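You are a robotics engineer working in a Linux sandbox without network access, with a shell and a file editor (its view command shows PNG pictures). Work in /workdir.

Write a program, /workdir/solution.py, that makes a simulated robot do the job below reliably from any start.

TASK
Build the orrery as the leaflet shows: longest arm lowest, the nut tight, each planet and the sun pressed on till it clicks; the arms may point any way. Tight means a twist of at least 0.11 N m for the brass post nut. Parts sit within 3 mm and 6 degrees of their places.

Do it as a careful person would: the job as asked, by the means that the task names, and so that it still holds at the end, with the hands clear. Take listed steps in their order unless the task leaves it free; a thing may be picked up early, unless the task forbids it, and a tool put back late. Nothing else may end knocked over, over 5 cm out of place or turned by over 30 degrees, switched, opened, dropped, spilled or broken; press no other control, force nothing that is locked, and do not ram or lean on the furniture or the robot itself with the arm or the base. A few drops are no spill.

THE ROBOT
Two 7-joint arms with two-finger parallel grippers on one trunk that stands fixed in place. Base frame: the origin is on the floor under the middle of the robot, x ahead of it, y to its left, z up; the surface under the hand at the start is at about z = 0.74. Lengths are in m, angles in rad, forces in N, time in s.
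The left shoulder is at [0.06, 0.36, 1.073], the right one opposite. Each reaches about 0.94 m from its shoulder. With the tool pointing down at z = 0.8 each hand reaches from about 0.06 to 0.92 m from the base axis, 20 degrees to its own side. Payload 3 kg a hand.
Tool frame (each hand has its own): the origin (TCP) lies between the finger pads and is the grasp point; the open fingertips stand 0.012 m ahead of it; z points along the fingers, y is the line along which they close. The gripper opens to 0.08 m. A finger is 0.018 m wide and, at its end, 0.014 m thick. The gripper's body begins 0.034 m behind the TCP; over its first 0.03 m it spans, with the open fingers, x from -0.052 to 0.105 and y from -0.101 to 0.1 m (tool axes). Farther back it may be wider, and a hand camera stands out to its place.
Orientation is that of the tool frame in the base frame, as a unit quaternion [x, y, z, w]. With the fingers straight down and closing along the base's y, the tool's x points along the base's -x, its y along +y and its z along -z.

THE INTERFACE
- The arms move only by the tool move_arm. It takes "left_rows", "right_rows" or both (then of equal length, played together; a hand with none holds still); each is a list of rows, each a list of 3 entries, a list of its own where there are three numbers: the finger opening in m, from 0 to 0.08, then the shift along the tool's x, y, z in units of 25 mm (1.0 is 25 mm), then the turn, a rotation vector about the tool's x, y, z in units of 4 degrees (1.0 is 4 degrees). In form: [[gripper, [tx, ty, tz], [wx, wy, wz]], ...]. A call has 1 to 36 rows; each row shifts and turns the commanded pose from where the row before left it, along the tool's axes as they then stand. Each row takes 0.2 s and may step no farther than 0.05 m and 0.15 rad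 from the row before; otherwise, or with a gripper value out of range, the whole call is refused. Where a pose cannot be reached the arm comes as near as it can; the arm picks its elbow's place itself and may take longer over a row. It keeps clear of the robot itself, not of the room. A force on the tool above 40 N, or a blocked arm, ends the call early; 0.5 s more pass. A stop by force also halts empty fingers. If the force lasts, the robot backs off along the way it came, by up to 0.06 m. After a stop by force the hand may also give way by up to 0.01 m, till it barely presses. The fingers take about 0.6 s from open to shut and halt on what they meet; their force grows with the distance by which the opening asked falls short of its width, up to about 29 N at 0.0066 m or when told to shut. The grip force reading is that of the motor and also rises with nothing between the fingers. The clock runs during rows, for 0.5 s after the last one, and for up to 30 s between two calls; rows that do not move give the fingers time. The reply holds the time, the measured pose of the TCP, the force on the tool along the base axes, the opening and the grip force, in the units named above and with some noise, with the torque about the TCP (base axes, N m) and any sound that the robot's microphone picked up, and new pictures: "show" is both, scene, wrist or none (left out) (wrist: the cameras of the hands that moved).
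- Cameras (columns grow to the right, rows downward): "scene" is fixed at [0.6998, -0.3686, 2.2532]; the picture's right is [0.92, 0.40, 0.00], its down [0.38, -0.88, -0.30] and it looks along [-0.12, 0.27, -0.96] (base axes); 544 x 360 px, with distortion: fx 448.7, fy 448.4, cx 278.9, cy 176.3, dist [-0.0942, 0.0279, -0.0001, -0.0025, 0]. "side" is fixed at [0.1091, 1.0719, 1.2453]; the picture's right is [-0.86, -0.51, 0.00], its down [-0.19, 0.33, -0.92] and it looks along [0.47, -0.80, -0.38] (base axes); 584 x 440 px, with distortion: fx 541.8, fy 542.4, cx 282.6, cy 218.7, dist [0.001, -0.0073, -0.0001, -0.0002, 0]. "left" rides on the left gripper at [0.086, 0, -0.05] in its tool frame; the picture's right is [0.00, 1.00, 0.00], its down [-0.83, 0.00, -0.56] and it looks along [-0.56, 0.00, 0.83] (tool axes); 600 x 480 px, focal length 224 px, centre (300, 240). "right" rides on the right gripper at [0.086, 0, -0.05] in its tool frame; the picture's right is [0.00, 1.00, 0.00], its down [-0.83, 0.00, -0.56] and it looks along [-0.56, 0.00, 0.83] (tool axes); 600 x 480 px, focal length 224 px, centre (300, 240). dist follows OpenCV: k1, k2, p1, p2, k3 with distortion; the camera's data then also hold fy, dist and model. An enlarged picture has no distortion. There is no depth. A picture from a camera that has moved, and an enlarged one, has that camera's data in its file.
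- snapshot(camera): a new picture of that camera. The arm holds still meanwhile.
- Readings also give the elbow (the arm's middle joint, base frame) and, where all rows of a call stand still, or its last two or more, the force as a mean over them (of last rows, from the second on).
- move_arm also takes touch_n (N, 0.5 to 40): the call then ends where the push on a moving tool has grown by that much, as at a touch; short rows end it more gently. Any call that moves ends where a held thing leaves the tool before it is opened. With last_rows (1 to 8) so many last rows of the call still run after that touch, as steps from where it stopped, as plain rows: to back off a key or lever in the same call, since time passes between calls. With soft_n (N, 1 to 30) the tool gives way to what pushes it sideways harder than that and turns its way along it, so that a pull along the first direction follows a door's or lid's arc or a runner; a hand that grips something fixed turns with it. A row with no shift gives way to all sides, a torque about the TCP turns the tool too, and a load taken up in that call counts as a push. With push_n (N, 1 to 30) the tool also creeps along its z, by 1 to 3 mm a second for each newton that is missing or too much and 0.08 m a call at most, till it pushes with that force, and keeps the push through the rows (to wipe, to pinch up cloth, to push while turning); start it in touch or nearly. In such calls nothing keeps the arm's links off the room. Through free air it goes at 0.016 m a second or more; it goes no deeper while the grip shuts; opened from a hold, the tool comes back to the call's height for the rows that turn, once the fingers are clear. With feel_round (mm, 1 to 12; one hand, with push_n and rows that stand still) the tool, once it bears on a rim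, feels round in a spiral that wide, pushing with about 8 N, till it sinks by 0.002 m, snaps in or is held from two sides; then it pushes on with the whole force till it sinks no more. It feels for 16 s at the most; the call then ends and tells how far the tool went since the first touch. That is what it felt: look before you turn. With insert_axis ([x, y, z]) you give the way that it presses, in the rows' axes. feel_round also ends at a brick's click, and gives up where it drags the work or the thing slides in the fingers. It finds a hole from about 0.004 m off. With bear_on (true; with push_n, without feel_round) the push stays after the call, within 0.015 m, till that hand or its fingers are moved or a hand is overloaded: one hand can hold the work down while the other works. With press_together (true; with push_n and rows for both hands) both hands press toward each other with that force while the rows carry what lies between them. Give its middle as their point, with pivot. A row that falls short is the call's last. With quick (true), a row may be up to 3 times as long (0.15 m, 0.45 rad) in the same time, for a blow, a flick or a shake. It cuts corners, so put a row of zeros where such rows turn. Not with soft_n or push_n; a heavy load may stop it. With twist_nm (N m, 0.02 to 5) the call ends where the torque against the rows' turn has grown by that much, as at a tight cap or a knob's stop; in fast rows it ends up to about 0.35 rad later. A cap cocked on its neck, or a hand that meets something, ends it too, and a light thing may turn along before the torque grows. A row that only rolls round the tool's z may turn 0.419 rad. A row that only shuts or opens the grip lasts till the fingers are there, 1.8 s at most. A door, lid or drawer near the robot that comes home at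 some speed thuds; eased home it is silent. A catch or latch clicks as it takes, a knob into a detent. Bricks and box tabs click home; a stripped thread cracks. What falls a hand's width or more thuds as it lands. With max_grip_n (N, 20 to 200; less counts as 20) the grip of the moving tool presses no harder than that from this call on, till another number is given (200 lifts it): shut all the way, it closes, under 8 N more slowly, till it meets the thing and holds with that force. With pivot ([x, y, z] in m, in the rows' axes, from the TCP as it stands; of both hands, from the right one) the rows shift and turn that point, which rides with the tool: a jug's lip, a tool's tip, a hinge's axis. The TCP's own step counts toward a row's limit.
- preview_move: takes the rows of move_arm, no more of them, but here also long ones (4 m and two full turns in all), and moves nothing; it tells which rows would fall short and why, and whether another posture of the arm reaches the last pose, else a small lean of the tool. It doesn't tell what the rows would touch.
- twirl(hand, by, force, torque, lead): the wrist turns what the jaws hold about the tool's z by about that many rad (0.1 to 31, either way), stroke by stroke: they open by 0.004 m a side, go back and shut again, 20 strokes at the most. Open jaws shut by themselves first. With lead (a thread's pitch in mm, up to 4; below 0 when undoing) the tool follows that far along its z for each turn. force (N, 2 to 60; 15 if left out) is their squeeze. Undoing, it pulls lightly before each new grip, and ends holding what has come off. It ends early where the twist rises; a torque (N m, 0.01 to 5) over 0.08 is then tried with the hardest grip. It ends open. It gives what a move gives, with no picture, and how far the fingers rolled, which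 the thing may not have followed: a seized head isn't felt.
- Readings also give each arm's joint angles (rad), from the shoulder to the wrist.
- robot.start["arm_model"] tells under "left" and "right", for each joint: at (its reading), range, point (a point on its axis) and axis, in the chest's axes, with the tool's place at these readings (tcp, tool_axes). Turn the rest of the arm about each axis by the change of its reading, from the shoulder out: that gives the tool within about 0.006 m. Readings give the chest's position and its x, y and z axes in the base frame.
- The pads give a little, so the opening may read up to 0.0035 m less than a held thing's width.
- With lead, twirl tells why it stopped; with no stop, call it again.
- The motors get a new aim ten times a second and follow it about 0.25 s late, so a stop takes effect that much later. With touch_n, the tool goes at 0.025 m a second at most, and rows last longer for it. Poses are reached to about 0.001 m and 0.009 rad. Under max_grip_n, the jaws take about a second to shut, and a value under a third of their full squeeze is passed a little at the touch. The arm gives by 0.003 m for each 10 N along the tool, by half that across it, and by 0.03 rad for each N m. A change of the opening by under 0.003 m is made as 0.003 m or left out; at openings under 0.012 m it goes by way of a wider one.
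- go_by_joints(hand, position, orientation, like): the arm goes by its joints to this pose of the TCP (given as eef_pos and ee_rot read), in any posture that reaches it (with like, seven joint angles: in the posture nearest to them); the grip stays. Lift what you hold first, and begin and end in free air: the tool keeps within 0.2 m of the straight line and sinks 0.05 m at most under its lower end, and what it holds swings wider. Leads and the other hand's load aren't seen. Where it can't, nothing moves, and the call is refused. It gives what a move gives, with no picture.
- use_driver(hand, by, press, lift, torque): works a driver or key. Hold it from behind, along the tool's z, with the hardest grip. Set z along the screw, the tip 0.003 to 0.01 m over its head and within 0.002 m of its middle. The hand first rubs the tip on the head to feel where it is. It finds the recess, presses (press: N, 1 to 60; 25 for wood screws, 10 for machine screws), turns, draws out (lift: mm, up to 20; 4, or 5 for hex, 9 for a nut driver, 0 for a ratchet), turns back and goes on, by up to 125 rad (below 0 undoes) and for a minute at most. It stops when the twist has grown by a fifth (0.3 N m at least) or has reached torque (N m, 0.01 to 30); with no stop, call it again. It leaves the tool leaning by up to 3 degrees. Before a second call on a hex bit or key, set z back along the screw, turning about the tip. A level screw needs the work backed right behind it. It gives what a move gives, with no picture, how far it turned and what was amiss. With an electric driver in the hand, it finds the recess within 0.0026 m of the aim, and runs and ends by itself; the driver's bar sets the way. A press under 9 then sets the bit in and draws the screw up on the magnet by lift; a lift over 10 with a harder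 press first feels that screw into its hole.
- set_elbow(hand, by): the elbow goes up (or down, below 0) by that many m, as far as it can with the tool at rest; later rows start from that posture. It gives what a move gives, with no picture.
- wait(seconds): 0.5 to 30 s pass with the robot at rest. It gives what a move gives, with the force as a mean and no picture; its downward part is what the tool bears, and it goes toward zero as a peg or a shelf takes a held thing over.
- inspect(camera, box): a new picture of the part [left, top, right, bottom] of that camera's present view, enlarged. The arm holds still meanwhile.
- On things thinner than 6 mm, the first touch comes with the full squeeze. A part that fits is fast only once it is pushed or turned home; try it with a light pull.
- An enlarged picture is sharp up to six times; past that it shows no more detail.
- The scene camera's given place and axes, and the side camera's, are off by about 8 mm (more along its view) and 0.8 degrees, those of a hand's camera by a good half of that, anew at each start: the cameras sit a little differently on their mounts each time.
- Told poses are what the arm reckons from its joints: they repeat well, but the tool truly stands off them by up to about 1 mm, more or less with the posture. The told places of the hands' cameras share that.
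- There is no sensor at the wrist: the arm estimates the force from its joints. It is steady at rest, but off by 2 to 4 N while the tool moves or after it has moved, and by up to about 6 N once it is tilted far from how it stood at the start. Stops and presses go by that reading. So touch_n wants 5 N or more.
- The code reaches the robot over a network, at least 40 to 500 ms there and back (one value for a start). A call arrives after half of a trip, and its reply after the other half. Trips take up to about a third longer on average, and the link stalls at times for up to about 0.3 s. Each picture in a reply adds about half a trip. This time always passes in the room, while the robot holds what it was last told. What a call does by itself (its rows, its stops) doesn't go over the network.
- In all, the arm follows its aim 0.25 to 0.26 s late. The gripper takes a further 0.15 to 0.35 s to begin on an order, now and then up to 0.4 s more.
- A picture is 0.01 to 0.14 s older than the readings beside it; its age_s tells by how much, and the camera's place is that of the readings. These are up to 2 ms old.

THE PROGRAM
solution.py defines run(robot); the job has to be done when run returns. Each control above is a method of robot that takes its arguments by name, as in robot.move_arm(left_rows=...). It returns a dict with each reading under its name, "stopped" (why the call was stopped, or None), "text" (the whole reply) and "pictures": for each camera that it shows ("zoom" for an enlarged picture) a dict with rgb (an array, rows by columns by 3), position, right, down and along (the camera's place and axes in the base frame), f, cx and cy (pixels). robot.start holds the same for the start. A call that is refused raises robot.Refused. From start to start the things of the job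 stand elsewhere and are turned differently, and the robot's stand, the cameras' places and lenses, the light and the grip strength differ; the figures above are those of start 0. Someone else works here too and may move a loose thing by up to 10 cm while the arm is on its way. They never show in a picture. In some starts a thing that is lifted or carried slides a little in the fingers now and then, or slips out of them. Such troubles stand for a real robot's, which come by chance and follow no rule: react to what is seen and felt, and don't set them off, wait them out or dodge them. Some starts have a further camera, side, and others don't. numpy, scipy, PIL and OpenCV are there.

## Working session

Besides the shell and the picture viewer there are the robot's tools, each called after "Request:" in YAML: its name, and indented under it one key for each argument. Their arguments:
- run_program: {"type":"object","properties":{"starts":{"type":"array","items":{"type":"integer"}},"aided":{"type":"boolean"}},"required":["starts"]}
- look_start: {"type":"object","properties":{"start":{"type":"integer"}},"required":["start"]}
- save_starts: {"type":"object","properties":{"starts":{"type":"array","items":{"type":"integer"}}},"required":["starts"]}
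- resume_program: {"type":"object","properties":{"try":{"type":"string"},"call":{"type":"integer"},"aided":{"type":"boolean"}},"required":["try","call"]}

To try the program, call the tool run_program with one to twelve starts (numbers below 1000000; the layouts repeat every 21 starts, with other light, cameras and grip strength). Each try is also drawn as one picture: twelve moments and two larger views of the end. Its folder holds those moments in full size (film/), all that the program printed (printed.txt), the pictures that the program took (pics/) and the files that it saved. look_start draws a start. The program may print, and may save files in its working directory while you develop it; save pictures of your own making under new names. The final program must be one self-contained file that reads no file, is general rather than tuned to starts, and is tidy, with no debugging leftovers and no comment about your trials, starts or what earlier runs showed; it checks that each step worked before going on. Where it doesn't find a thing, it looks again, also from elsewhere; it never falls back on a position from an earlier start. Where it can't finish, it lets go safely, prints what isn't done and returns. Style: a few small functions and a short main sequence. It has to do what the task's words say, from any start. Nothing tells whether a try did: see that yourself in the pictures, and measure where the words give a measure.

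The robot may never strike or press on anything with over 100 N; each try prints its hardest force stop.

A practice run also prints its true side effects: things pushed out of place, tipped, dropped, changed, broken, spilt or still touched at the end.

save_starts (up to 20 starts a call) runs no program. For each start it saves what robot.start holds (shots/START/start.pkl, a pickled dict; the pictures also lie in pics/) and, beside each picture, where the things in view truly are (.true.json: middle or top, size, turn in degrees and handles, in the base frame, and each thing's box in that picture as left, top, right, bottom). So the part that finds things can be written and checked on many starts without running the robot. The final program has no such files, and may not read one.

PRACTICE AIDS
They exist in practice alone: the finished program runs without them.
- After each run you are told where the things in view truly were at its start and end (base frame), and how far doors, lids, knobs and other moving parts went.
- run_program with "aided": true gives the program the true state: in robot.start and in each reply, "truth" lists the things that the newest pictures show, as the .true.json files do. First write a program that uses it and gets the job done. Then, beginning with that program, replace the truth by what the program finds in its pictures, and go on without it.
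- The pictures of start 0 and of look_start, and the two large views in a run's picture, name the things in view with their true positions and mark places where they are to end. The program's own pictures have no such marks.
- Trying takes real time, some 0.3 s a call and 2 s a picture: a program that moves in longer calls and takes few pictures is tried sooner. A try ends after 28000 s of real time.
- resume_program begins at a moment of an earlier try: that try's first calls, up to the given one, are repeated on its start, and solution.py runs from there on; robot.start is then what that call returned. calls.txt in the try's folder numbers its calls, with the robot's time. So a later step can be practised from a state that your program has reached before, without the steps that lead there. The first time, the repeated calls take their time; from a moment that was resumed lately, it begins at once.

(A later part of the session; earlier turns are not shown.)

```bash
cd /workdir && cat src/10_geometry.py src/15_things.py src/20_view.py
```

```text
"""Builds the orrery in the leaflet's order: the arms, the nut, the sun, the planets and the ring."""
from contextlib import suppress
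from dataclasses import dataclass, field, replace
from functools import cached_property, lru_cache
from itertools import product

import cv2
import numpy as np
from numpy.linalg import inv, norm
from scipy.sparse.csgraph import dijkstra
from scipy.spatial.transform import Rotation

UP = np.array([0.0, 0.0, 1.0])
TOOL_DOWN = np.diag([-1.0, 1.0, -1.0])
CAMERA_AT = np.array([0.086, 0.0, -0.05])
CAMERA_AXES = np.array([[0.0, -0.8269, -0.5623], [1.0, 0.0, 0.0], [0.0, -0.5623, 0.8269]])
YAWS = np.arange(-180, 180, 15)

TABLE_Z, TRAY_Z = 0.740, 0.749
DIAL_HEIGHT, DIAL_RINGS = 0.019, (0.0647, 0.0446)
COLLAR_HEIGHT, SHOULDER_HEIGHT, POST_HEIGHT = 0.040, 0.129, 0.141
HUB_HEIGHT, SOCKET_HEIGHT, PEG_LENGTH, PIN_LENGTH = 0.011, 0.012, 0.011, 0.0075
NUT_HEIGHT, NUT_PIN_HEIGHT, SUN_RADIUS, SUN_FLAT = 0.030, 0.0405, 0.020, 0.0192
LIKELY, SURE = 0.5, 0.58
TORQUE = 0.2
HOVER, SKIM, RETREAT, RELEASE, ROD_OPENING = 0.06, 0.01, 0.045, 0.009, 0.015
# how far the tool is to lean from a part's own axis, so that the hand's camera sees it go on
LEANS = {"arm": 0, "nut": 35, "sun": 20, "planet": 34, "ring": 10}

# the arm's colour, length and height, the ball's colours and radius, and the way the arm is to point
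PLANETS = {"neptune": ("blue", 0.223, 0.118, "blue", 0.0105, 180),
           "uranus": ("teal", 0.199, 0.107, "teal", 0.011, -150),
           "saturn": ("yellow", 0.164, 0.094, "yellow", 0.013, 150),
           "jupiter": ("brown", 0.124, 0.080, "brown cream", 0.016, -150),
           "mars": ("red", 0.098, 0.077, "red", 0.0075, 150),
           "earth": ("green", 0.078, 0.064, "sea shoal shore land", 0.0095, -150),
           "venus": ("white", 0.058, 0.053, "white", 0.009, 0),
           "mercury": ("grey", 0.040, 0.044, "grey", 0.007, 150)}
ORDER = [name + " arm" for name in PLANETS] + ["nut", "sun", *list(PLANETS)[4:], *list(PLANETS)[:4], "ring"]

# logarithms of red over green, of blue over green and of the lightness, against the table's; the lightness's spread
COLOURS = {"table": (0, 0, 0, 0.4), "wood": (0.25, -0.35, 0, 0.4), "paper": (0.06, -0.05, 0.35, 0.25),
           "cloth": (-0.35, 0.41, -0.5, 0.5), "navy": (-0.11, 0.35, -0.9, 0.5), "brass": (0.27, -0.93, -0.2, 0.8),
           "blue": (-0.26, 0.77, -0.45, 0.6), "teal": (-0.7, -0.02, -0.1, 0.5), "yellow": (0.21, -0.78, 0, 0.5),
           "brown": (0.41, -0.43, -0.3, 0.35), "red": (0.8, -0.2, -0.4, 0.5), "green": (-0.72, -0.52, -0.35, 0.5),
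           "white": (0.08, -0.11, 0.25, 0.3), "grey": (0.045, 0.005, -0.22, 0.25), "cream": (0.12, -0.25, 0.25, 0.3),
           "orange": (0.62, -1.18, -0.3, 0.6), "sea": (-0.52, 0.32, -0.5, 0.4), "shoal": (-0.66, 0.17, -0.5, 0.4),
           "shore": (-0.7, -0.2, -0.5, 0.4), "land": (-0.62, -0.45, -0.5, 0.4),
           "glint": (0.1, -0.53, 0.55, 0.25), "dull": (0.21, -0.6, -0.3, 0.5)}
BRASS = "brass glint dull"


class Failed(Exception):
    """A step did not work."""


class NoWay(Failed):
    """A hand cannot get where it should."""


class Missing(Failed):
    """A part cannot be found."""


class Dropped(Failed):
    """The held part has left the fingers."""


# ---------------------------------------------------------------- geometry

def unit(v):
    return v / np.maximum(norm(v, axis=-1, keepdims=True), 1e-12)


def turn(rotvecs):
    w = np.asarray(rotvecs, float)
    return Rotation.from_rotvec(w.reshape(-1, 3).copy()).as_matrix().reshape(w.shape + (3,))


def rotvec(R):
    return Rotation.from_matrix(R).as_rotvec()


def spin(degrees, axis=UP):
    return turn(np.radians(degrees)[..., None] * np.asarray(axis))


def swing(a, b):
    """The shortest turn that takes direction a to b."""
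    axis = np.cross(a, b)
    return turn(unit(axis + 1e-9) * np.arctan2(norm(axis, axis=-1), (a * b).sum(-1))[..., None])


def angle(a, b):
    return np.degrees(np.arccos(np.clip((unit(a) * unit(b)).sum(-1), -1, 1)))


def heading(v):
    return np.degrees(np.arctan2(v[..., 1], v[..., 0]))


def toward(degrees):
    a = np.radians(degrees)
    return np.stack([np.cos(a), np.sin(a), 0 * a], -1)


def tool(yaw, pitch=0.0):
    """Fingers down, the camera facing yaw; a pitch leans the fingertips that way too."""
    return spin(yaw) @ spin(pitch, [0, -1, 0]) @ TOOL_DOWN


def pose(p, R=np.eye(3)):
    """A pose as a 4 x 4 matrix, or a stack of them."""
    p = np.asarray(p, float)
    T = np.zeros(np.broadcast_shapes(p.shape[:-1], R.shape[:-2]) + (4, 4))
    T[..., :3, :3], T[..., :3, 3], T[..., 3, 3] = R, p, 1
    return T


def place(T):
    return T[..., :3, 3]


def axes(T):
    return T[..., :3, :3]


def axis(T):
    return T[..., :3, 2]


def shifted(T, by):
    return pose(place(T) + by, axes(T))


def carried(T, points):
    """Points given in the frame T, in the frame that T is given in."""
    points = np.asarray(points, float)
    return points @ np.swapaxes(axes(T), -1, -2) + (place(T)[..., None, :] if points.ndim > 1 else place(T))


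def nudged(T, x, about):
    """The pose shifted by x[:3] and turned by x[3:] about a point, all in its own frame."""
    R = turn(x[..., 3:])
    return T @ pose(x[..., :3] + about - R @ about, R)


def grid(*values):
    """All combinations of the values, one column each."""
    return [column.ravel() for column in np.meshgrid(*values, indexing="ij")]


def line(a, b):
    return np.linspace(a, b, int(np.clip(norm(b - a) / 0.0007, 3, 60)))


def circle(centre, normal, radius):
    u = unit(np.cross(normal, [0.3, 0.5, 0.8]))
    a = np.linspace(0, 2 * np.pi, int(np.clip(radius / 0.00017, 20, 80)), endpoint=False)[:, None]
    return centre + radius * (np.cos(a) * u + np.sin(a) * np.cross(normal, u))


# ---------------------------------------------------------------- things

@dataclass(eq=False)
class Solid:
    """A ball, a drum about z or a block, by its middle and its half sizes."""
    kind: str
    centre: np.ndarray
    half: np.ndarray
    colour: str = None
    bore: float = 0.0
    turned: np.ndarray = None

    def spread(self, offsets):
        return self.centre + (offsets if self.turned is None else offsets @ self.turned.T)

    def gap(self, points):
        """The distance to the surface, below 0 inside."""
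        d = points - self.centre
        x, y, z = np.moveaxis(abs(d if self.turned is None else d @ self.turned), -1, 0)
        if self.kind == "ball":
            return np.sqrt(x * x + y * y + z * z) - self.half[0]
        if self.kind == "drum":
            r = np.sqrt(x * x + y * y)
            out = [np.maximum(r - self.half[0], self.bore - r if self.bore else -1), z - self.half[2]]
        else:
            out = [x - self.half[0], y - self.half[1], z - self.half[2]]
        return np.sqrt(sum(np.maximum(o, 0) ** 2 for o in out)) + np.minimum(np.maximum.reduce(out), 0)

    def beads(self):
        """Small balls that line the surface from inside, as rows of x, y, z and radius."""
        if self.kind == "ball":
            return np.append(self.centre, self.half[0])[None]
        r = min(self.half.min(), max(0.002, 0.36 * self.half.min()))
        room = self.half - r
        cells = np.column_stack(grid(*[np.linspace(-1, 1, int(np.ceil(h / r)) + 1) for h in room]))
        cells = cells[abs(cells).max(1) == 1]
        if self.kind == "drum":
            cells[:, :2] = unit(cells[:, :2]) * abs(cells[:, :2]).max(1, keepdims=True)
        return np.column_stack([self.spread(cells * room), np.full(len(cells), r)])

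    def probes(self):
        """Where its colour is to show and where not, each as points and a blur; and how much that counts."""
        r = np.sort(self.half)[1]
        if r > 0.03:
            rim = toward(np.arange(0, 360, 12))
            rim /= abs(rim).max(1, keepdims=True) if self.kind == "block" else 1
            return [(self.spread(rim * (self.half + out) + self.half * UP), 0.004) for out in (-0.008, 0.008)], 1
        core, longest = np.zeros((1, 3)), np.eye(3)[self.half.argmax()]
        if self.bore > r / 2:
            core, r = toward(np.arange(0, 360, 30)) * (r + self.bore) / 2, (r - self.bore) / 2
        elif self.half.max() > 2 * r:
            core = np.linspace(-longest, longest, 10) * (self.half.max() - r)
        return [(self.spread(core), 0.5 * r), (self.spread(core), 1.5 * r)], min(r, 0.006) ** 2

    def edges(self, eye):
        """The curves that may show as edges from the eye."""
        d, r, h = eye - self.centre, self.half[0], self.half[2] * UP
        if self.kind == "block":
            return [self.spread(line(*self.half * np.roll([[-0.97, y, z], [0.97, y, z]], k, 1)))
                    for y, z, k in product((-1, 1), (-1, 1), range(3))]
        if self.kind == "ball":
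            k = r * r / (d @ d)
            return [circle(self.centre + k * d, unit(d), r * np.sqrt(1 - k))]
        rims = [circle(self.centre + end, UP, radius) for end in (h, -h) for radius in (r, self.bore) if radius]
        side = np.degrees(np.arccos(min(1, r / norm(d[:2]))))
        return rims + [self.centre + r * toward(heading(d) + a) + line(-0.9 * h, 0.9 * h) for a in (side, -side)]


def ball(centre, radius, colour=None):
    return Solid("ball", np.array(centre, float), np.full(3, radius), colour)


def drum(bottom, top, radius, colour=None, bore=0.0, x=0.0):
    return Solid("drum", np.array([x, 0, (bottom + top) / 2]), np.array([radius, radius, (top - bottom) / 2]),
                 colour, bore)


def block(low, high, colour=None):
    return Solid("block", np.add(low, high) / 2, abs(np.subtract(high, low)) / 2, colour)


@dataclass(eq=False)
class Thing:
    """Solids in a frame of their own, z up when built; pose is None while its place is not known."""
    name: str
    kind: str
    solids: list
    pose: np.ndarray = None
    clicked: bool = False
    fitted: bool = False
    shunned: list = field(default_factory=list)

    @cached_property
    def beads(self):
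        return np.concatenate([solid.beads() for solid in self.solids])

    @cached_property
    def bounds(self):
        reach = np.array([s.half if s.turned is None else abs(s.turned) @ s.half for s in self.solids])
        centres = np.array([s.centre for s in self.solids])
        return block((centres - reach).min(0), (centres + reach).max(0))

    def gap(self, points):
        local = carried(inv(self.pose), points)
        return np.minimum.reduce([solid.gap(local) for solid in self.solids])

    def allows(self, points):
        """Whether the points lie away from where it was looked for in vain."""
        return np.all([norm(points - wrong, axis=-1) > 0.015 for wrong in [np.zeros(3), *self.shunned]], 0)

    def at(self, T):
        return Thing(self.name, self.kind, self.solids, T)


def clearances(beads, things, most=0.03):
    """How far each row of beads stays from each thing, up to most."""
    gaps = np.full((len(things), len(beads)), most)
    low, high = (beads[..., :3] - beads[..., 3:]).min(1), (beads[..., :3] + beads[..., 3:]).max(1)
    for thing, gap in zip(things, gaps):
        middle, half = carried(thing.pose, thing.bounds.centre), abs(axes(thing.pose)) @ thing.bounds.half + most
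        rows = np.flatnonzero(((low < middle + half) & (high > middle - half)).all(1))
        row, column = np.nonzero((abs(beads[rows, :, :3] - middle) < half + beads[rows, :, 3:]).all(2))
        near = beads[rows[row], column]
        np.minimum.at(gap, rows[row], thing.gap(near[:, :3]) - near[:, 3])
    return gaps


def clearance(beads, things, most=0.03):
    return clearances(beads, things, most).min(0, initial=most)


def in_sight(eyes, points, things, skip=0.0007):
    """Whether nothing lies on the line between each eye and its point."""
    way = eyes - points
    steps = np.minimum(skip + np.linspace(0, 1, 60) ** 1.7 * 0.25, norm(way, axis=1, keepdims=True) - 0.03)
    line = points[..., None, :] + unit(way)[:, None] * steps[..., None]
    return clearance(np.concatenate([line, np.zeros_like(line[..., :1])], 2), things, 0.001) > -0.0002


def beads_at(poses, beads):
    points = carried(poses, beads[:, :3])
    return np.concatenate([points, np.broadcast_to(beads[:, 3:], points.shape[:-1] + (1,))], -1)


def gaps_at(poses, beads, things, most=0.03):
    """How far the beads stay from the things in each of the poses, up to most."""
    batches = np.array_split(poses, len(poses) * len(beads) // 100000 + 1)
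    return np.concatenate([clearance(beads_at(batch, beads), things, most) for batch in batches])


def make_parts():
    """The kit's parts by name."""
    parts = [Thing("stand", "stand", [drum(0, DIAL_HEIGHT, 0.075, "navy"), drum(DIAL_HEIGHT, COLLAR_HEIGHT, 0.017),
                                      drum(COLLAR_HEIGHT, SHOULDER_HEIGHT, 0.005),
                                      drum(SHOULDER_HEIGHT, POST_HEIGHT - 0.001, 0.0039),
                                      drum(POST_HEIGHT - 0.001, POST_HEIGHT, 0.003)])]
    for name, (colour, length, height, tints, radius, _) in PLANETS.items():
        parts.append(Thing(name + " arm", "arm", [
            drum(0, HUB_HEIGHT, 0.013, BRASS, 0.0051), block([0.013, -0.005, 0], [length + 0.005, 0.005, 0.004], colour),
            drum(0.004, height - SOCKET_HEIGHT, 0.003, x=length),
            drum(height - SOCKET_HEIGHT, height, 0.0055, BRASS, 0.0021, x=length)]))
        collar = PIN_LENGTH - PEG_LENGTH - radius
        tip, flange = collar - PIN_LENGTH, [drum(-0.0043, -0.001, 0.016)] * (name == "saturn")
        parts.append(Thing(name, "planet", [ball([0, 0, 0], radius, tints), *flange, drum(collar, 0.001 - radius, 0.004, BRASS),
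                                            drum(tip + 0.002, collar, 0.002, BRASS), drum(tip, tip + 0.002, 0.0014)]))
    parts += [Thing("nut", "nut", [drum(0, NUT_HEIGHT, 0.0108, BRASS), drum(NUT_HEIGHT, NUT_PIN_HEIGHT - 0.001, 0.003, BRASS)]),
              Thing("sun", "sun", [ball([0, 0, 0], SUN_RADIUS, "orange")]),
              Thing("ring", "ring", [drum(-0.002, 0.002, 0.0225, "cream", 0.01335)])]
    return {part.name: part for part in parts}


def make_room(front, wall):
    """The table, the wall beside it and the shelf over it."""
    return Thing("room", "room", [block([front, wall, 0.6], [front + 0.8, 1.6, TABLE_Z]),
                                  block([-1, wall - 0.3, 0], [2, wall, 2]),
                                  block([front + 0.44, wall, 1.38], [2, 1.6, 2]),
                                  block([front + 0.58, wall, 1.26], [2, 1.6, 2])], np.eye(4))


def make_props():
    """What else lies on the table: a tray on each side, the leaflet and a cloth."""
    props, top = [], TRAY_Z - TABLE_Z
    for name, side in (("left tray", 1), ("right tray", -1)):
        posts = [(-0.1245, 0.06, 0.008), (-0.06, 0.085, 0.008), (0, 0.06, 0.008), (0.055, 0.089, 0.008), (-0.13, 0, 0.004),
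                 (0.13, 0, 0.004), (0.13, -0.05, 0.004), (-0.13, -0.1, 0.004), (0.122, 0.074, 0.007 - 0.004 * side)]
        props.append(Thing(name, "tray", [block([-0.159, -0.124, 0], [0.159, 0.124, top], "wood")] + [
            block([x - w, side * y - w, top], [x + w, side * y + w, top + 0.013]) for x, y, w in posts]))
    sheet = Solid("block", np.array([0.0705, 0, 0.133]), np.array([0.1505, 0.21, 0.002]), "paper", turned=spin(-62, [0, 1, 0]))
    return props + [Thing("leaflet", "leaflet", [sheet, block([0.09, -0.21, 0], [0.2, 0.21, 0.17])]),
                    Thing("cloth", "cloth", [drum(0, 0.06, 0.11, "cloth"), drum(0, 0.035, 0.125), drum(0, 0.085, 0.09)])]


@lru_cache(maxsize=None)
def gripper(millimetres):
    """The gripper at that opening, in the tool's frame, fingers first."""
    w = millimetres / 2000
    fingers = [block([-x, side * w, back], [x, side * (w + thick), front]) for side in (1, -1) for x, thick, back, front
               in ((0.009, 0.015, 0.001, 0.0116), (0.0098, 0.018, -0.012, 0.003), (0.0105, 0.0245, -0.036, -0.010))]
    body = [block([-0.0195, -0.102, -0.06], [0.0195, 0.102, -0.034]), block([-0.024, -0.104, -0.106], [0.024, 0.104, -0.048]),
            block([-0.054, -0.018, -0.084], [-0.02, 0.018, -0.0435]), drum(-0.172, -0.104, 0.047),
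            block([-0.03, -0.09, -0.142], [0.03, 0.09, -0.112]), block([0.02, -0.014, -0.1], [0.085, 0.014, -0.07]),
            Solid("block", np.array([0.0905, 0, -0.0645]), np.array([0.0145, 0.0145, 0.0145]), turned=spin(42, [0, 1, 0]))]
    return Thing("gripper", "gripper", fingers + body)


# ---------------------------------------------------------------- pictures

class View:
    """A picture of a point with its camera, and the parts of the robot that may hide something in it."""

    def __init__(self, picture, hand, point):
        self.rgb, self.hand, self.point = picture["rgb"], hand, point
        self.blinds = hand.body()[1:] + hand.other.body()
        u, _, vt = np.linalg.svd(np.column_stack([picture[k] for k in ("right", "down", "along")]))
        self.told = pose(picture["position"], u @ vt)
        self.tool = self.told @ inv(pose(CAMERA_AT, CAMERA_AXES))
        self.f, self.scale = picture["f"], picture["f"] / max((point - place(self.told)) @ axis(self.told), 0.05)
        self.centre = np.array([picture["cx"], picture["cy"]]) - 0.5
        self.remount(hand.mount)

    def remount(self, mount):
        """Corrects the camera's told pose by a shift and a turn in its own axes."""
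        camera = self.told @ pose(mount[:3], turn(mount[3:]))
        self.eye, self.axes = place(camera), axes(camera)
        return self

    @cached_property
    def tone(self):
        return np.sqrt(cv2.GaussianBlur(self.rgb.astype(np.float32), (0, 0), 0.7) + 4)

    @cached_property
    def shades(self):
        """For each pixel the three figures of COLOURS."""
        red, green, blue = np.moveaxis(np.log(cv2.GaussianBlur(self.rgb.astype(np.float32), (0, 0), 0.8) + 2), 2, 0)
        a, b, light = red - green - self.hand.cast[0], blue - green - self.hand.cast[1], (red + green + blue) / 3
        ground = np.any([np.hypot(a - COLOURS[k][0], b - COLOURS[k][1]) < 0.045 for k in ("table", "wood")], 0)
        return np.dstack([a, b, light - np.median(light[ground | (ground.mean() < 0.05)])]).astype(np.float32)

    def likeness(self, colours):
        """How like one of the colours each pixel is, from 0 to 1; a paler or deeper shade still counts."""
        total = 0
        for a, b, light, spread in (COLOURS[name] for name in colours.split()):
            depth, (x, y) = np.hypot(a, b), unit(np.array([a + 1e-6, b]))
            scales = np.array([[0.012 + 0.21 * depth], [0.02 + 0.06 * depth], [spread]])
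            matrix = np.array([[x, y, 0, -depth], [-y, x, 0, 0], [0, 0, 1, -light]]) / scales
            total += np.exp(-0.5 * (cv2.transform(self.shades, matrix) ** 2).sum(2))
        return np.minimum(total, 1)

    def uncovered(self, things):
        """1 for the pixels that none of the things takes up; the robot counts only before the picture's point."""
        mask, far = np.ones(self.rgb.shape[:2], np.float32), norm(self.point - self.eye) + 0.01
        for thing in things:
            for solid in thing.solids:
                points = carried(thing.pose, np.concatenate(solid.edges(carried(inv(thing.pose), self.eye))))
                points = points[(points - self.eye) @ self.axes[:, 2] > 0.035]
                if len(points) and (thing not in self.blinds or norm(points - self.eye, axis=1).min() < far):
                    hull = cv2.convexHull(np.round(self.pixel(points)).astype(np.int32))
                    cv2.fillConvexPoly(mask, hull, 0)
        return cv2.erode(mask, np.ones((5, 5)))

    def pixel(self, points):
        v = (points - self.eye) @ self.axes
        return self.centre + self.f * v[..., :2] / np.maximum(v[..., 2:], 1e-3)

    def ray(self, pixels):
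        d = (np.asarray(pixels, float) - self.centre) / self.f
        return unit(np.concatenate([d, np.ones_like(d[..., :1])], -1) @ self.axes.T)

    def on_level(self, pixels, z):
        d = self.ray(pixels)
        return self.eye + d * (z - self.eye[2]) / d[..., 2:]

    def inside(self, pixels, margin=3):
        return ((pixels > margin) & (pixels < np.array(self.rgb.shape[1::-1]) - 1 - margin)).all(-1)


def sample(image, pixels):
    """The image's values at the pixels, 0 outside it."""
    count = pixels.size // 2
    rows = np.resize(pixels.astype(np.float32), (count // 256 + 1, 256, 2))
    values = cv2.remap(image, rows, None, cv2.INTER_LINEAR).reshape((-1,) + image.shape[2:])
    return values[:count].reshape(pixels.shape[:-1] + image.shape[2:])


def soften(image, sigma):
    shrink = max(1, int(sigma / 3))
    small = cv2.resize(image, None, fx=1 / shrink, fy=1 / shrink, interpolation=cv2.INTER_AREA)
    return cv2.resize(cv2.GaussianBlur(small, (0, 0), sigma / shrink), image.shape[::-1])


def edge_profiles(view, curve, reach, bright_line=False):
    """Looks across a curve: its pixels, its normals, the steps along these and how strong an edge each step shows."""
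    pixels = view.pixel(curve)
    along = unit(np.gradient(pixels, axis=0) + 1e-9)
    across = along[:, ::-1] * [1, -1]
    steps = np.arange(-reach - 2, reach + 2.1, 0.5)
    probes = pixels[:, None] + steps[:, None] * across[:, None]
    tones = sum(sample(view.tone, probes + k * along[:, None]) for k in (-1.5, 0, 1.5)) / 3
    if bright_line:
        return pixels, across, steps[4:-4], (2 * tones[:, 4:-4] - tones[:, :-8] - tones[:, 8:])[..., :2].sum(-1)
    return pixels, across, steps[2:-2], norm(tones[:, 4:] - tones[:, :-4], axis=-1)


def nearest_edges(view, curve, reach, bright_line):
    """The edges that lie best beside a curve: their pixels, their normals and their strengths."""
    pixels, across, steps, strength = edge_profiles(view, curve, reach, bright_line)
    before, here, after = strength[:, :-2], strength[:, 1:-1], strength[:, 2:]
    peaks = here * ((here >= before) & (here > after)) * np.exp(-0.5 * (steps[1:-1] / reach) ** 2)
    best = np.arange(len(pixels)), peaks.argmax(1)
    a, b, c = before[best], here[best], after[best]
    offset = steps[1:-1][best[1]] + 0.25 * np.clip((a - c) / np.minimum(a - 2 * b + c, -1e-6), -1, 1)
    return pixels + offset[:, None] * across, across, np.clip(peaks[best] - 0.2, 0, 1)


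def fit_edges(model, guess, spread, reaches, bright_lines=0):
    """Fits model(x), rows of view, curve and weight, to the edges; gives x and the share of matched points."""
    guess, z = np.array(guess, float), np.zeros(len(guess))
    for reach in reaches:
        curves = model(guess + z * spread)
        found = [nearest_edges(view, curve, reach, k < bright_lines) for k, (view, curve, _) in enumerate(curves)]
        edges, normals, strengths = (np.concatenate(column) for column in zip(*found))
        weights = np.concatenate([weight * view.inside(view.pixel(curve), reach + 4) for view, curve, weight in curves])

        def misses(z):
            pixels = np.concatenate([view.pixel(curve) for view, curve, _ in model(guess + z * spread)])
            return ((pixels - edges) * normals).sum(1)

        miss, step = misses(z), np.zeros(len(z))
        slope = np.column_stack([(misses(z + e * 1e-3) - miss) / 1e-3 for e in np.eye(len(z))])
        for k in range(8):
            left = miss + slope @ step
            w = weights * strengths / (1 + (left / max(0.5, 0.5 * reach * 0.7 ** k)) ** 2)
            step -= np.linalg.solve(slope.T @ (slope * w[:, None]) + np.eye(len(z)), slope.T @ (w * left) + z + step)
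        z = z + step
    return guess + z * spread, float(np.average(np.minimum(2 * strengths, 1) * (abs(left) < 1.3), weights=weights + 1e-9))
```

```bash
cd /workdir && cat src/45_finding.py
```

```text
# ---------------------------------------------------------------- finding things in pictures

class Evidence:
    """What some pictures show of a thing's colours, where no known thing covers them."""

    def __init__(self, thing, views, known=()):
        self.views, self.masks = views, [view.uncovered([*view.blinds, *known]) for view in views]
        self.probes = [(*solid.probes(), solid.colour) for solid in thing.solids if solid.colour]
        self.maps = [[[soften(like, blur * view.scale) for _, blur in spots]
                      for view, mask in zip(views, self.masks) for like in [mask * view.likeness(colours)]]
                     for spots, _, colours in self.probes]

    def score(self, poses, count=None):
        """How well the colours of the thing's solids, or of its first ones, show at each pose.

        As glare can wash a colour out, a picture that shows it counts more than one that does not."""
        scores = []
        for (spots, _, _), maps in zip(self.probes[:count], self.maps):
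            inner, outer = (carried(poses, points) for points, _ in spots)
            shown, seen = 0, 0.25
            for view, mask, (here, around) in zip(self.views, self.masks, maps):
                pixels = view.pixel(inner)
                stands_out = sample(here, pixels) - sample(around, view.pixel(outer))
                weight = sample(mask, pixels) * (1 + 3 * np.maximum(stands_out, 0))
                shown, seen = shown + weight * stands_out, seen + weight
            scores.append(np.sqrt(np.maximum((shown / seen).mean(1) + 0.02, 0)))
        return np.average(scores, 0, [weight for _, weight, _ in self.probes[:count]])

    def climb(self, poses, about, shift, twist):
        """Shakes each pose about a point of the thing, ever less, and keeps the best; gives them best first."""
        random = np.random.default_rng(0)
        for size in (1, 1, 0.6, 0.6, 0.35, 0.35, 0.2, 0.1):
            x = random.normal(size=(len(poses), 150, 6)) * np.repeat([shift, np.radians(twist)], 3) * size
            x[:, 0], x[:, 1:75, :3] = 0, 0
            trials = nudged(poses[:, None], x * random.integers(0, 2, x.shape), about)
            scores = self.score(trials.reshape(-1, 4, 4)).reshape(len(poses), -1)
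            poses = trials[np.arange(len(poses)), scores.argmax(1)]
        return poses[np.argsort(-scores.max(1))]


@dataclass
class Patch:
    """The piece of a thing within the span round a point of it; the spread, in mm and degrees, tells how sure its pose is."""
    thing: Thing
    about: np.ndarray
    span: float = 1.0
    spread: tuple = (3, 3, 3, 5, 5, 5)

    def outline(self, view, others):
        """Its edges in the thing's frame, with weights for what shows of them."""
        T, curves = self.thing.pose, []
        for curve in (c for solid in self.thing.solids for c in solid.edges(carried(inv(T), view.eye))):
            pixels = view.pixel(carried(T, curve))
            weight = np.minimum(norm(np.gradient(pixels, axis=0), axis=1) / 3, 1) * view.inside(pixels)
            curves.append((curve, weight * (norm(curve - self.about, axis=1) < self.span)))
        points, weights = (np.concatenate(column) for column in zip(*curves))
        some = np.flatnonzero(weights)
        if len(some):
            weights[some] *= in_sight(view.eye, carried(T, points[some]), [self.thing, *view.blinds, *others])
        parts = np.split(weights, np.cumsum([len(curve) for curve, _ in curves])[:-1])
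        return [(curve, weight) for (curve, _), weight in zip(curves, parts) if weight.any()]


def best_shift(patch, views, others):
    """The patch's pose after the shift that brings most of its outline onto edges, be they faint or strong; and how much."""
    T, steps = patch.thing.pose, np.linspace(-2, 2, 21)
    units = np.column_stack(grid(steps, steps, steps))
    shifts, middle = units * patch.spread[:3] / 1000 @ axes(T).T, carried(T, patch.about)
    scores = -0.01 * (units ** 2).sum(1)
    for view in views:
        moves, curves = view.pixel(middle + shifts) - view.pixel(middle), patch.outline(view, others)
        reach, table = int(abs(moves).max()) + 2, 0
        moved = np.column_stack(grid(*[np.arange(-reach, reach + 1)] * 2))[:, ::-1]
        for curve, weight in curves:
            _, across, offsets, strength = edge_profiles(view, carried(T, curve), 1.5 * reach)
            index = np.round(2 * (moved @ across.T - offsets[0])).astype(int)
            table += np.tanh(strength)[np.arange(len(curve)), index] @ weight / (20 + sum(w.sum() for _, w in curves))
        if curves:
            table = table.reshape(2 * reach + 1, -1).astype(np.float32)
            scores += sample(np.maximum(table, cv2.dilate(table, np.ones((5, 5))) - 0.03), moves + reach)
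    return shifted(T, shifts[scores.argmax()]), scores.max()


def locate(patch, views, others, deep=0):
    """The patch's pose after its best shift, tried from that many steps to and fro along the first camera's ray."""
    ray, fits = unit(carried(patch.thing.pose, patch.about) - views[0].eye), []
    for step in range(-deep, deep + 1):
        moved = patch.thing.at(shifted(patch.thing.pose, 0.003 * step * ray))
        T, score = best_shift(replace(patch, thing=moved), views, others)
        fits.append((score - 0.015 * abs(step), T))
    return max(fits, key=lambda fit: fit[0])[1]


def register(patch, views, others, former):
    """Finds the patch in each of two pictures and shifts the second camera till they agree; gives the share that matches.

    It is looked for where both pictures show it best, where it was last seen and at a former pose."""
    told, fits = views[1].eye, []
    for start in (locate(patch, views, others), patch.thing.pose, former):
        views[1].eye, trial = told, replace(patch, thing=patch.thing.at(start))
        found = [locate(trial, [view], others) for view in views]
        first, second = (carried(T, patch.about) for T in found)
        rays = unit(np.array([first - views[0].eye, told - second]))
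        along = np.linalg.solve(rays @ rays.T + np.diag([0.1, 0]), rays @ (second - first))
        trial.thing.pose, views[1].eye = shifted(found[0], along[0] * rays[0]), told + first - second + along @ rays
        (T,), match = refine([trial], views, others, 0.0005, play=0.001)
        fits.append((match - 10 * norm(views[1].eye - told), match, T, views[1].eye))
    _, match, patch.thing.pose, views[1].eye = max(fits, key=lambda fit: fit[0])
    return match


def refine(patches, views, others=(), slack=0.002, play=None):
    """The poses at which the patches' edges, looked for within the slack, fit the pictures; and the share that matches.

    Each later camera may shift a little to agree with the first; given more play for that, it stays shifted."""
    curves = [(k, view, *edge) for k, patch in enumerate(patches) for view in views for edge in patch.outline(view, others)]
    if not curves:
        return [patch.thing.pose for patch in patches], 0.0
    _, *later = dict.fromkeys(view for _, view, _, _ in curves)

    def poses(x):
        return [nudged(patch.thing.pose, x[6 * k:6 * k + 6], patch.about) for k, patch in enumerate(patches)]

    def shifts(x):
        return dict(zip(later, x[6 * len(patches):].reshape(-1, 3)))

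    def model(x):
        T, shift = poses(x), shifts(x)
        return [(view, carried(T[k], curve) - shift.get(view, 0), weight) for k, view, curve, weight in curves]

    units = [np.repeat([0.001, 0 if patch.thing.kind == "sun" else np.radians(1)], 3) for patch in patches]
    spread = np.append(np.multiply(units, [patch.spread for patch in patches]), [play or 0.0004] * 3 * len(later))
    reaches = np.round(np.geomspace(np.clip(slack * max(view.scale for view in views), 4, 24), 2, 4))
    x, match = fit_edges(model, 0 * spread, spread, reaches)
    for view, shift in shifts(x).items():
        view.eye = view.eye + shift * bool(play)
    return poses(x), match


def rests(thing):
    """The ways in which the thing can lie, each with the height of its origin."""
    if thing.kind == "arm":
        leans = spin([0, 88, -88], [1, 0, 0])
    elif thing.kind == "planet":
        r = thing.solids[0].half[0]
        leans = spin([0, 51, 122] if thing.name == "saturn" else [4 + np.degrees(np.arccos(r / (r + PEG_LENGTH)))], [0, 1, 0])
    else:
        leans = spin([0, 90] if thing.kind == "nut" else [0], [0, 1, 0])
    return [(R, (thing.beads[:, 3] - thing.beads[:, :3] @ R[2]).max()) for R in leans]


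def peaks(points, values, count, apart):
    """Where the values are highest, no two nearer than apart."""
    values, found = values.copy(), []
    while len(found) < count and values.max() > -1:
        found.append(values.argmax())
        values[norm((points - points[found[-1]]).reshape(len(points), -1), axis=1) < apart] = -1
    return found


def polish(patch, views, evidence, others, slack=0.002):
    """The patch's pose fitted to the edges, and its mark, up to about 1."""
    for reach in (slack, slack / 2):
        (patch.thing.pose,), match = refine([patch], views, others, reach)
    return patch.thing.pose, 0.5 * match + 0.7 * evidence.score(patch.thing.pose[None])[0]


def best_fit(thing, views, evidence, seeds, about, others):
    """Works groups of seed poses up by colours, then by edges; gives the winner and its mark."""
    ends = np.array([thing.solids[0].centre, thing.solids[-1].centre])
    seeds = [group[peaks(carried(group, ends) * [[1], [0.3]], evidence.score(group), 12 // len(seeds), 0.012)] for group in seeds]
    twist = 0 if thing.kind == "sun" else 9
    poses = [*evidence.climb(np.concatenate(seeds), about, 0.003, twist)[:5], *[T for group in seeds for T in group[:2]]]
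    return max((polish(Patch(thing.at(T), about), views, evidence, others) for T in poses), key=lambda fit: fit[1])


def search(world, thing, views, low, high):
    """The likeliest pose of a thing that lies between two corners, and its mark."""
    known = world.covers(thing) + world.props[2:3]
    evidence, anchor = Evidence(thing, views, known), thing.solids[0].centre
    ground, seeds = np.column_stack(grid(*[np.arange(a, b, 0.004) for a, b in zip(low[:2], high[:2])], [0])), []
    ground[:, 2] = world.floor(ground)
    for R, height in rests(thing):
        spots = ground + (height + R[2] @ anchor) * UP
        values = np.where(thing.allows(spots), evidence.score(pose(spots - R @ anchor, R), 1), -1)
        turns = spin(np.arange(0, 360, 2 if thing.kind == "arm" else 15)) @ R
        seeds.append(pose(spots[peaks(spots, values, 40, 0.014)][:, None] - turns @ anchor, turns).reshape(-1, 4, 4))
    seeds += [] if thing.pose is None else [thing.pose[None]]
    return best_fit(thing, views, evidence, seeds, anchor, known)


def edge_maps(view, mask):
    """How much of an edge each pixel shows across each of eight directions, the maps one below the other."""
    tone, pixels = cv2.GaussianBlur(view.tone, (0, 0), 0.00025 * view.scale), np.indices(mask.shape)[::-1].transpose(1, 2, 0)
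    steps = 0.0005 * view.scale * toward(90 + 22.5 * np.arange(8))[:, :2]
    rises = [norm(sample(tone, pixels + step) - sample(tone, pixels - step), axis=-1) for step in steps]
    return np.vstack([(np.tanh(rise / 2) - 0.4) * mask * view.inside(pixels, 6) for rise in rises]).astype(np.float32)


def peg_scores(planet, ways, shifts, view, others):
    """How well the planet's edges and its peg's brass show in the picture, for each shift and each way of its axis."""
    centre, radius, eye = place(planet.pose), planet.solids[0].half[0], unit(view.eye - place(planet.pose))
    mask = view.uncovered([*view.blinds, *[thing for thing in others if thing.kind in ("arm", "nut")]])
    brass, edges = (soften(view.likeness(BRASS), 0.0009 * view.scale) - 0.35) * mask, edge_maps(view, mask)
    curves = [curve for solid in planet.solids[1:] for curve in solid.edges(toward(0))]
    points, steps = np.concatenate(curves)[::3], np.concatenate([np.gradient(curve, axis=0) for curve in curves])[::3]
    shown = np.array([in_sight(0.15 * R[:, 2], points, [planet.at(np.eye(4))]) for R in spin(np.arange(0, 181, 5), [0, 1, 0])])
    aside = unit(np.cross(ways, eye))
    poses = pose(centre, np.stack([np.cross(aside, ways), aside, ways], -1))
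    pixels = view.pixel(carried(poses, points))
    along = view.pixel(carried(poses, points + steps)) - pixels
    weights = 400 / view.scale * shown[np.round(angle(ways, eye) / 5).astype(int)] * norm(along, axis=-1) * view.inside(pixels)
    pixels[..., 1] += len(mask) * (np.round(heading(along) / 22.5) % 8)
    core = centre - ways[:, None] * (radius + np.append(np.linspace(0.001, PEG_LENGTH - 0.001, 8), PEG_LENGTH + 0.0015))[:, None]
    beside = norm(np.cross(unit(core - view.eye), centre - view.eye), axis=-1) > planet.bounds.half[0] + 0.0005
    core, shares = view.pixel(core), beside * np.append(np.ones(8), -2)
    return np.array([(sample(brass, core + move) * shares).sum(1) + (sample(edges, pixels + move) * weights).sum(1)
                     for move in view.pixel(centre + shifts) - view.pixel(centre)])


def find_peg(planet, views, others, held):
    """The planet's pose and its mark, after trying its peg all round; a held one first in its own hand's picture."""
    k, evidence, fits = np.arange(4000)[:, None], Evidence(planet, views, others), []
    ways = toward(137.508 * k[:, 0]) * np.sqrt(1 - (k / 2000 - 1) ** 2) + (k / 2000 - 1) * UP
    doubts, steps = np.interp(angle(ways, axis(planet.pose)), [0, 5, 30, 180], [0, 0.05, 0.6, 1]), np.arange(-2, 2.1)
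    shifts = grid(steps, np.arange(-6.4, 6.5, 0.8), [0]) if held else grid(steps, steps, steps)
    shifts = np.column_stack(shifts) @ views[0].axes.T / 1000
    scores = sum(peg_scores(planet, ways, shifts, view, others) for view in views[:1 if held else None])
    scores -= doubts + 0.1 * (norm(shifts, axis=1, keepdims=True) / 0.002) ** 2
    best = scores.max(0) - scores.min()
    for k in {*peaks(ways, best, 3, 0.15), *peaks(ways, best, 4, 0.7), doubts.argmin()}:
        turned = swing(axis(planet.pose), ways[k]) @ axes(planet.pose)
        patch = Patch(planet.at(pose(place(planet.pose) + shifts[scores[:, k].argmax()], turned)), np.zeros(3))
        patch.thing.pose = locate(replace(patch, spread=(1, 1, 1)), views, others, 3 * held)
        T, mark = polish(patch, views, evidence, others, 0.001)
        fits.append((mark + 0.02 * best[k], T, mark))
    return max(fits, key=lambda fit: fit[0])[1:]


def find_hole(sun, view):
    """The sun's pose if the picture shows its hole, the one sharp rim on its smooth face; else None."""
    (T,), _ = refine([Patch(sun, np.zeros(3))], [view], slack=0.005)
    across = np.column_stack(grid(*[np.arange(-64, 65)] * 2, [0]))
    poses = pose(place(T), swing(-UP, unit(view.eye - place(T))) @ turn(np.radians(across[norm(across, axis=1) < 64])))
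    light = view.tone.sum(-1)
    sharp = np.tanh(norm(np.gradient(soften(light, 0.0003 * view.scale)), axis=0) * view.scale / 8000)
    rim, around = (sample(sharp, view.pixel(carried(poses, circle(-SUN_FLAT * UP, UP, r)))).mean(1) for r in (0.0031, 0.006))
    return poses[(rim - 0.3 * around).argmax()] if (rim - around).max() > 0.3 else None


def search_prop(thing, views, low, high):
    """The pose of a wide thing that stands about square to the table's edge between two corners, if it shows."""
    evidence = Evidence(thing, views)
    x, y, turned = grid(*[np.arange(a, b, 0.01) for a, b in zip(low, high)], np.arange(-12, 13, 3))
    poses = pose(np.column_stack([x, y, TABLE_Z + 0 * x]), spin(turned))
    for _ in range(2):
        scores = evidence.score(poses)
        x, y, turned = grid(*[np.arange(-0.006, 0.0061, 0.001)] * 2, np.arange(-2, 2.1, 0.5))
        best, poses = poses[scores.argmax()], poses[scores.argmax()] @ pose(np.column_stack([x, y, 0 * x]), spin(turned))
    return best if scores.max() > 0.27 else None
```

```bash
cd /workdir && cat src/50_world.py
```

```text
# ---------------------------------------------------------------- what is where

@dataclass
class Joint:
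    """What a part goes onto, its seat in that thing's frame, its own leading point and how deep that goes."""
    base: Thing
    seat: np.ndarray
    tip: np.ndarray
    depth: float


class World:
    """The hands, and what is known of the room and the parts; until it is seen, the hands keep well off."""

    def __init__(self, robot):
        self.robot, self.parts, self.props = robot, make_parts(), make_props()
        self.hands = self.left, self.right = Hand(robot, "left", self), Hand(robot, "right", self)
        self.left.other, self.right.other = self.right, self.left
        self.stand, self.corner, self.anchor, self.skew = self.parts["stand"], None, None, np.zeros(3)
        self.room = make_room(0.28, min(-0.5, place(self.right.pose)[1] - 0.105))
        self.unseen = [Thing("unseen", "unseen", [block([0.2, -1, 0], [2, 2, 0.90])], np.eye(4))]
        self.random, self.setbacks, self.told = np.random.default_rng(0), 0, ""

    def things(self):
        return [t for t in [self.room, *self.unseen, *self.props, *self.parts.values()] if t.pose is not None]

    def covers(self, *shown):
        """The other parts, which may hide these in a picture; of the stand, only its post."""
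        post = Thing("post", "stand", self.stand.solids[1:], self.stand.pose)
        parts = [part for part in self.parts.values() if part.pose is not None and part not in shown]
        return [post if part is self.stand else part for part in parts]

    def floor(self, points):
        """The height of the table, a tray or the dial under these points."""
        heights, low = np.full(points.shape[:-1], TABLE_Z), points * [1, 1, 0] + (TABLE_Z + 0.004) * UP
        for thing in (t for t in self.things() if t.kind in ("tray", "stand")):
            heights[thing.solids[0].gap(carried(inv(thing.pose), low)) < 0] = TABLE_Z + 2 * thing.solids[0].half[2]
        return heights

    def note(self, trouble):
        print(f"Trying again: {trouble}.")
        self.setbacks += 1

    def jitter(self, count):
        """Chance costs that make a step's repeat differ from the attempt that failed."""
        return 0.6 * min(self.setbacks, 4) * self.random.random(count)

    def nearest_hands(self, point):
        return sorted(self.hands, key=lambda hand: norm(point - hand.linkage.points[0]))

    def joint(self, part):
        name = part.name.split()[0]
        if part.kind == "arm":
            height = COLLAR_HEIGHT + HUB_HEIGHT * list(PLANETS).index(name)
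            return Joint(self.stand, pose(height * UP, spin(PLANETS[name][-1])), np.zeros(3), POST_HEIGHT - height)
        if part.kind == "planet":
            arm, tip = self.parts[name + " arm"], -(part.solids[0].half[0] + PEG_LENGTH) * UP
            return Joint(arm, pose(socket_top(arm) - tip - PIN_LENGTH * UP), tip, PIN_LENGTH)
        if part.kind == "nut":
            return Joint(self.stand, pose(SHOULDER_HEIGHT * UP), np.zeros(3), POST_HEIGHT - SHOULDER_HEIGHT)
        if part.kind == "sun":
            return Joint(self.parts["nut"], pose((NUT_HEIGHT + SUN_FLAT) * UP), -SUN_FLAT * UP, NUT_PIN_HEIGHT - NUT_HEIGHT)
        return Joint(self.parts["saturn"], pose(0.001 * UP), np.zeros(3), 0.01)

    def seat(self, part):
        """The pose that a part has in the finished orrery, but for a turn about its own axis."""
        joint = self.joint(part)
        return joint.base.pose @ joint.seat

    def mouth(self, part):
        """The point at which a part first meets what it goes onto."""
        joint = self.joint(part)
        return carried(self.seat(part), joint.tip + joint.depth * UP)

    def ghosts(self, before=None):
        """The arms that are still to go on, up to a given part, in their places give or take a few degrees."""
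        arms = [self.parts[name] for name in ORDER[:min(8, ORDER.index(before.name) if before else 8)]]
        return [arm.at(self.seat(arm) @ pose(np.zeros(3), spin(a))) for arm in arms if not arm.fitted for a in (-4, 4)]


def socket_top(arm):
    return arm.solids[-1].centre + SOCKET_HEIGHT / 2 * UP


def find_border(views, first, second, inward):
    """Of the lines on the table between these points, the one with the greatest rise in lightness inward."""
    lines, score = np.linspace(first, second, 60, axis=1), 0
    for view in views:
        inner, outer = view.pixel(lines + inward), view.pixel(lines - inward)
        rise = (sample(view.tone, inner) - sample(view.tone, outer)).sum(-1)
        score += np.median(rise * view.inside(inner) * view.inside(outer), axis=1)
    return lines[cv2.blur(score[:, None], (1, 5)).argmax(), 0]


def measure_room(world, views):
    """Finds the table's front edge and the wall beside it."""
    steps = np.arange(0, 0.4, 0.002)[:, None]
    starts = [0.2, -0.4, TABLE_Z] + steps * [1, 0, 0]
    front = find_border(views, starts, starts + [0, 0.8, 0], np.array([0.005, 0, 0]))[0]
    starts = [front + 0.03, -0.8, TABLE_Z] + steps * [0, 1, 0]
    wall = find_border(views[1:], starts, starts + [0.45, 0, 0], np.array([0, -0.008, 0]))[1] + 0.012
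    world.corner, world.room = np.array([front, wall, TABLE_Z]), make_room(front, wall)


def find_cast(world, view):
    """Takes the camera's colour cast from the bare table."""
    pixels = view.pixel(world.corner + np.column_stack(grid(np.arange(0.02, 0.35, 0.01), np.arange(0.05, 1.2, 0.01), [0])))
    shades = sample(view.shades, pixels[view.inside(pixels)])[:, :2]
    view.hand.cast = np.median(shades[norm(shades - [-0.06, 0.03], axis=1) < 0.15], 0)


def look_at(world, point, span, elevation=90, distance=0.41, **wishes):
    """A picture of the point, by the nearer hand if it is free and can take it, else by the other."""
    for hand in world.nearest_hands(point):
        if not hand.held:
            with suppress(NoWay):
                if norm(place(hand.other.pose)[:2] - point[:2]) < 0.3:
                    hand.other.park()
                hand.face(point, elevation, distance, **wishes)
                return hand.look(point, span)
    raise NoWay(f"no camera gets a view of {np.round(point, 3)}")


def survey(world, span):
    """Pictures from above that cover the table's working part."""
    views, across = [], np.arange(1.16, 0.1, -0.45 * span)
    for k, y in enumerate(across):
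        for x in np.arange(0.28 * span, 0.56, 0.66 * span)[::(-1) ** k]:
            with suppress(NoWay):
                views.append(look_at(world, world.corner + [x, y, 0], span))
    return views


def find_props(world, views):
    """Finds the trays, the leaflet and the cloth, each in its part of the table."""
    ranges = [([0.1, 0.8], [0.35, 1.2]), ([0.1, 0.15], [0.35, 0.55]), ([0.25, 0.45], [0.55, 0.9]), ([0.05, 1.2], [0.4, 1.55])]
    for thing, (low, high) in zip(world.props, ranges):
        thing.pose = search_prop(thing, views, world.corner[:2] + low, world.corner[:2] + high)
    if any(thing.pose is None for thing in world.props[:3]):
        raise Failed("the trays and the leaflet are not all in view")


def find_stand(world, views):
    """Finds the stand near the point that one of the pictures was taken of; tells whether it is there."""
    found = [(*find_dial(view, view.point * [1, 1, 0] + (TABLE_Z + DIAL_HEIGHT) * UP, 0.16), view) for view in views]
    dial, match, view = max(found, key=lambda each: each[1])
    if match > 0.5:
        world.stand.pose = pose(view.on_level(view.pixel(dial), TABLE_Z + DIAL_HEIGHT) - DIAL_HEIGHT * UP)
    return match > 0.5


def find_parts(world, views, parts):
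    """Looks for these parts all over the table, the large ones first."""
    for part in sorted(parts, key=lambda p: -norm(p.bounds.half) if p.kind != "nut" else -0.026):
        T, mark = search(world, part, views, world.corner + [-0.03, 0.01, 0], world.corner + [0.68, 1.35, 0])
        part.pose = T if mark > LIKELY else None


def take_stock(world):
    """Measures the room, sets the cameras right and finds all that lies on the table."""
    for hand in world.hands:
        hand.travel(hand.home)
    first = [hand.look(place(hand.pose), 1.0) for hand in world.hands]
    measure_room(world, first)
    world.unseen.append(Thing("unseen", "unseen", [block([world.corner[0] + 0.43, -1, 0], [2, 2, 1.02])], np.eye(4)))
    for view in first:
        find_cast(world, view)
    views = survey(world, 0.44 - 0.06 * world.setbacks)
    find_props(world, views)
    if not find_stand(world, views):
        raise Failed("the stand is not in view")
    for hand in world.hands:
        calibrate(hand, world.stand)
    for view in first + views:
        view.remount(view.hand.mount)
    measure_room(world, first)
    find_props(world, views)
    world.unseen = []
    find_parts(world, views, [part for part in world.parts.values() if part is not world.stand])


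def two_looks(world, point, span, *elevations):
    """Close pictures of a point from two sides, or from one where there is no second."""
    views = [look_at(world, point, span, elevations[0], 0.17 + 0.4 * span)]
    with suppress(NoWay):
        views.append(look_at(world, point, span, elevations[1], 0.17 + 0.4 * span, unlike=views[0].eye))
    return views


def look_closely(world, part):
    """Measures a loose part, and takes the wall to be no nearer than that; tells whether it is about where it was."""
    views = two_looks(world, carried(part.pose, part.bounds.centre), 2 * norm(part.bounds.half) + 0.06, 45, 60)
    anchor = carried(part.pose, part.solids[0].centre)
    T, mark = search(world, part, views, anchor - 0.022, anchor + 0.022)
    if part.kind == "planet" and mark > LIKELY:
        T, mark = find_peg(part.at(T), views, world.covers(part), held=False)
    if mark > SURE:
        part.pose = pose(place(T), axes(part.pose)) if part.kind == "sun" else T
        world.room = make_room(world.corner[0], min(world.corner[1], (beads_at(T, part.beads) @ [0, 1, 0, -1]).min()))
    return mark > SURE


def find(world, part):
    """Finds a loose part: where it was last, round about there, then all over the table, ever more finely."""
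    last = None if part.pose is None else place(part.pose)
    if last is not None and look_closely(world, part):
        return
    for span in (None, 0.44, 0.26)[last is None:]:
        part.pose, part.shunned = None, []
        if span:
            views = survey(world, span)
        else:
            spot = np.append(last[:2], TABLE_Z)
            views = [look_at(world, spot, 0.5)]
            views.append(look_at(world, spot, 0.5, 60, unlike=views[0].eye))
        for _ in range(3):
            find_parts(world, views, [part])
            if part.pose is None:
                break
            if look_closely(world, part):
                return
            part.shunned.append(carried(part.pose, part.solids[0].centre))
    part.pose, part.shunned = None, []
    raise Missing(f"the {part.name} is nowhere to be seen")


def measure_arm(world, arm, views, most):
    """Measures how an arm on the post points and droops; it may have swivelled by at most so many degrees."""
    planet, turns, fits = world.parts[arm.name.split()[0]], np.arange(-most, most, 0.5), []
    on_top = [replace(planet.solids[0], centre=place(world.joint(planet).seat))] if planet.clicked or planet.fitted else []
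    whole, seeds = Thing(arm.name, "arm", arm.solids + on_top), pose(place(world.seat(arm)), spin(turns) @ axes(arm.pose))
    evidence, others = Evidence(whole, views), world.covers(arm, planet)
    scores = evidence.score(seeds)
    for k in {scores.argmax(), (scores - abs(turns) / 80).argmax()}:
        T, mark = polish(Patch(whole.at(seeds[k]), np.zeros(3), spread=(0.3, 0.3, 0.3, 0.7, 1, 2)), views, evidence, others, 0.005)
        fits.append((mark - 0.1 * min(abs(turns[k]) / 20, 1), T))
    mark, arm.pose = max(fits, key=lambda fit: fit[0])


def review(world):
    """Measures from above where the stand is now and how the arms on it point; till then the hands keep well over it."""
    world.unseen = [Thing("unseen", "unseen", [drum(-1, 0.17, 0.33)], world.stand.pose)]
    try:
        for elevation in (90, 70, 60):
            view = look_at(world, carried(world.stand.pose, 0.1 * UP), 0.54, elevation, 0.3)
            if find_stand(world, [view]):
                break
        else:
            raise Missing("the stand is nowhere to be seen")
    finally:
        world.unseen = []
    for part in (world.parts[name] for name in ORDER if world.parts[name].fitted):
        if part.kind == "arm":
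            measure_arm(world, part, [view], 180)
        else:
            part.pose = world.seat(part)
```

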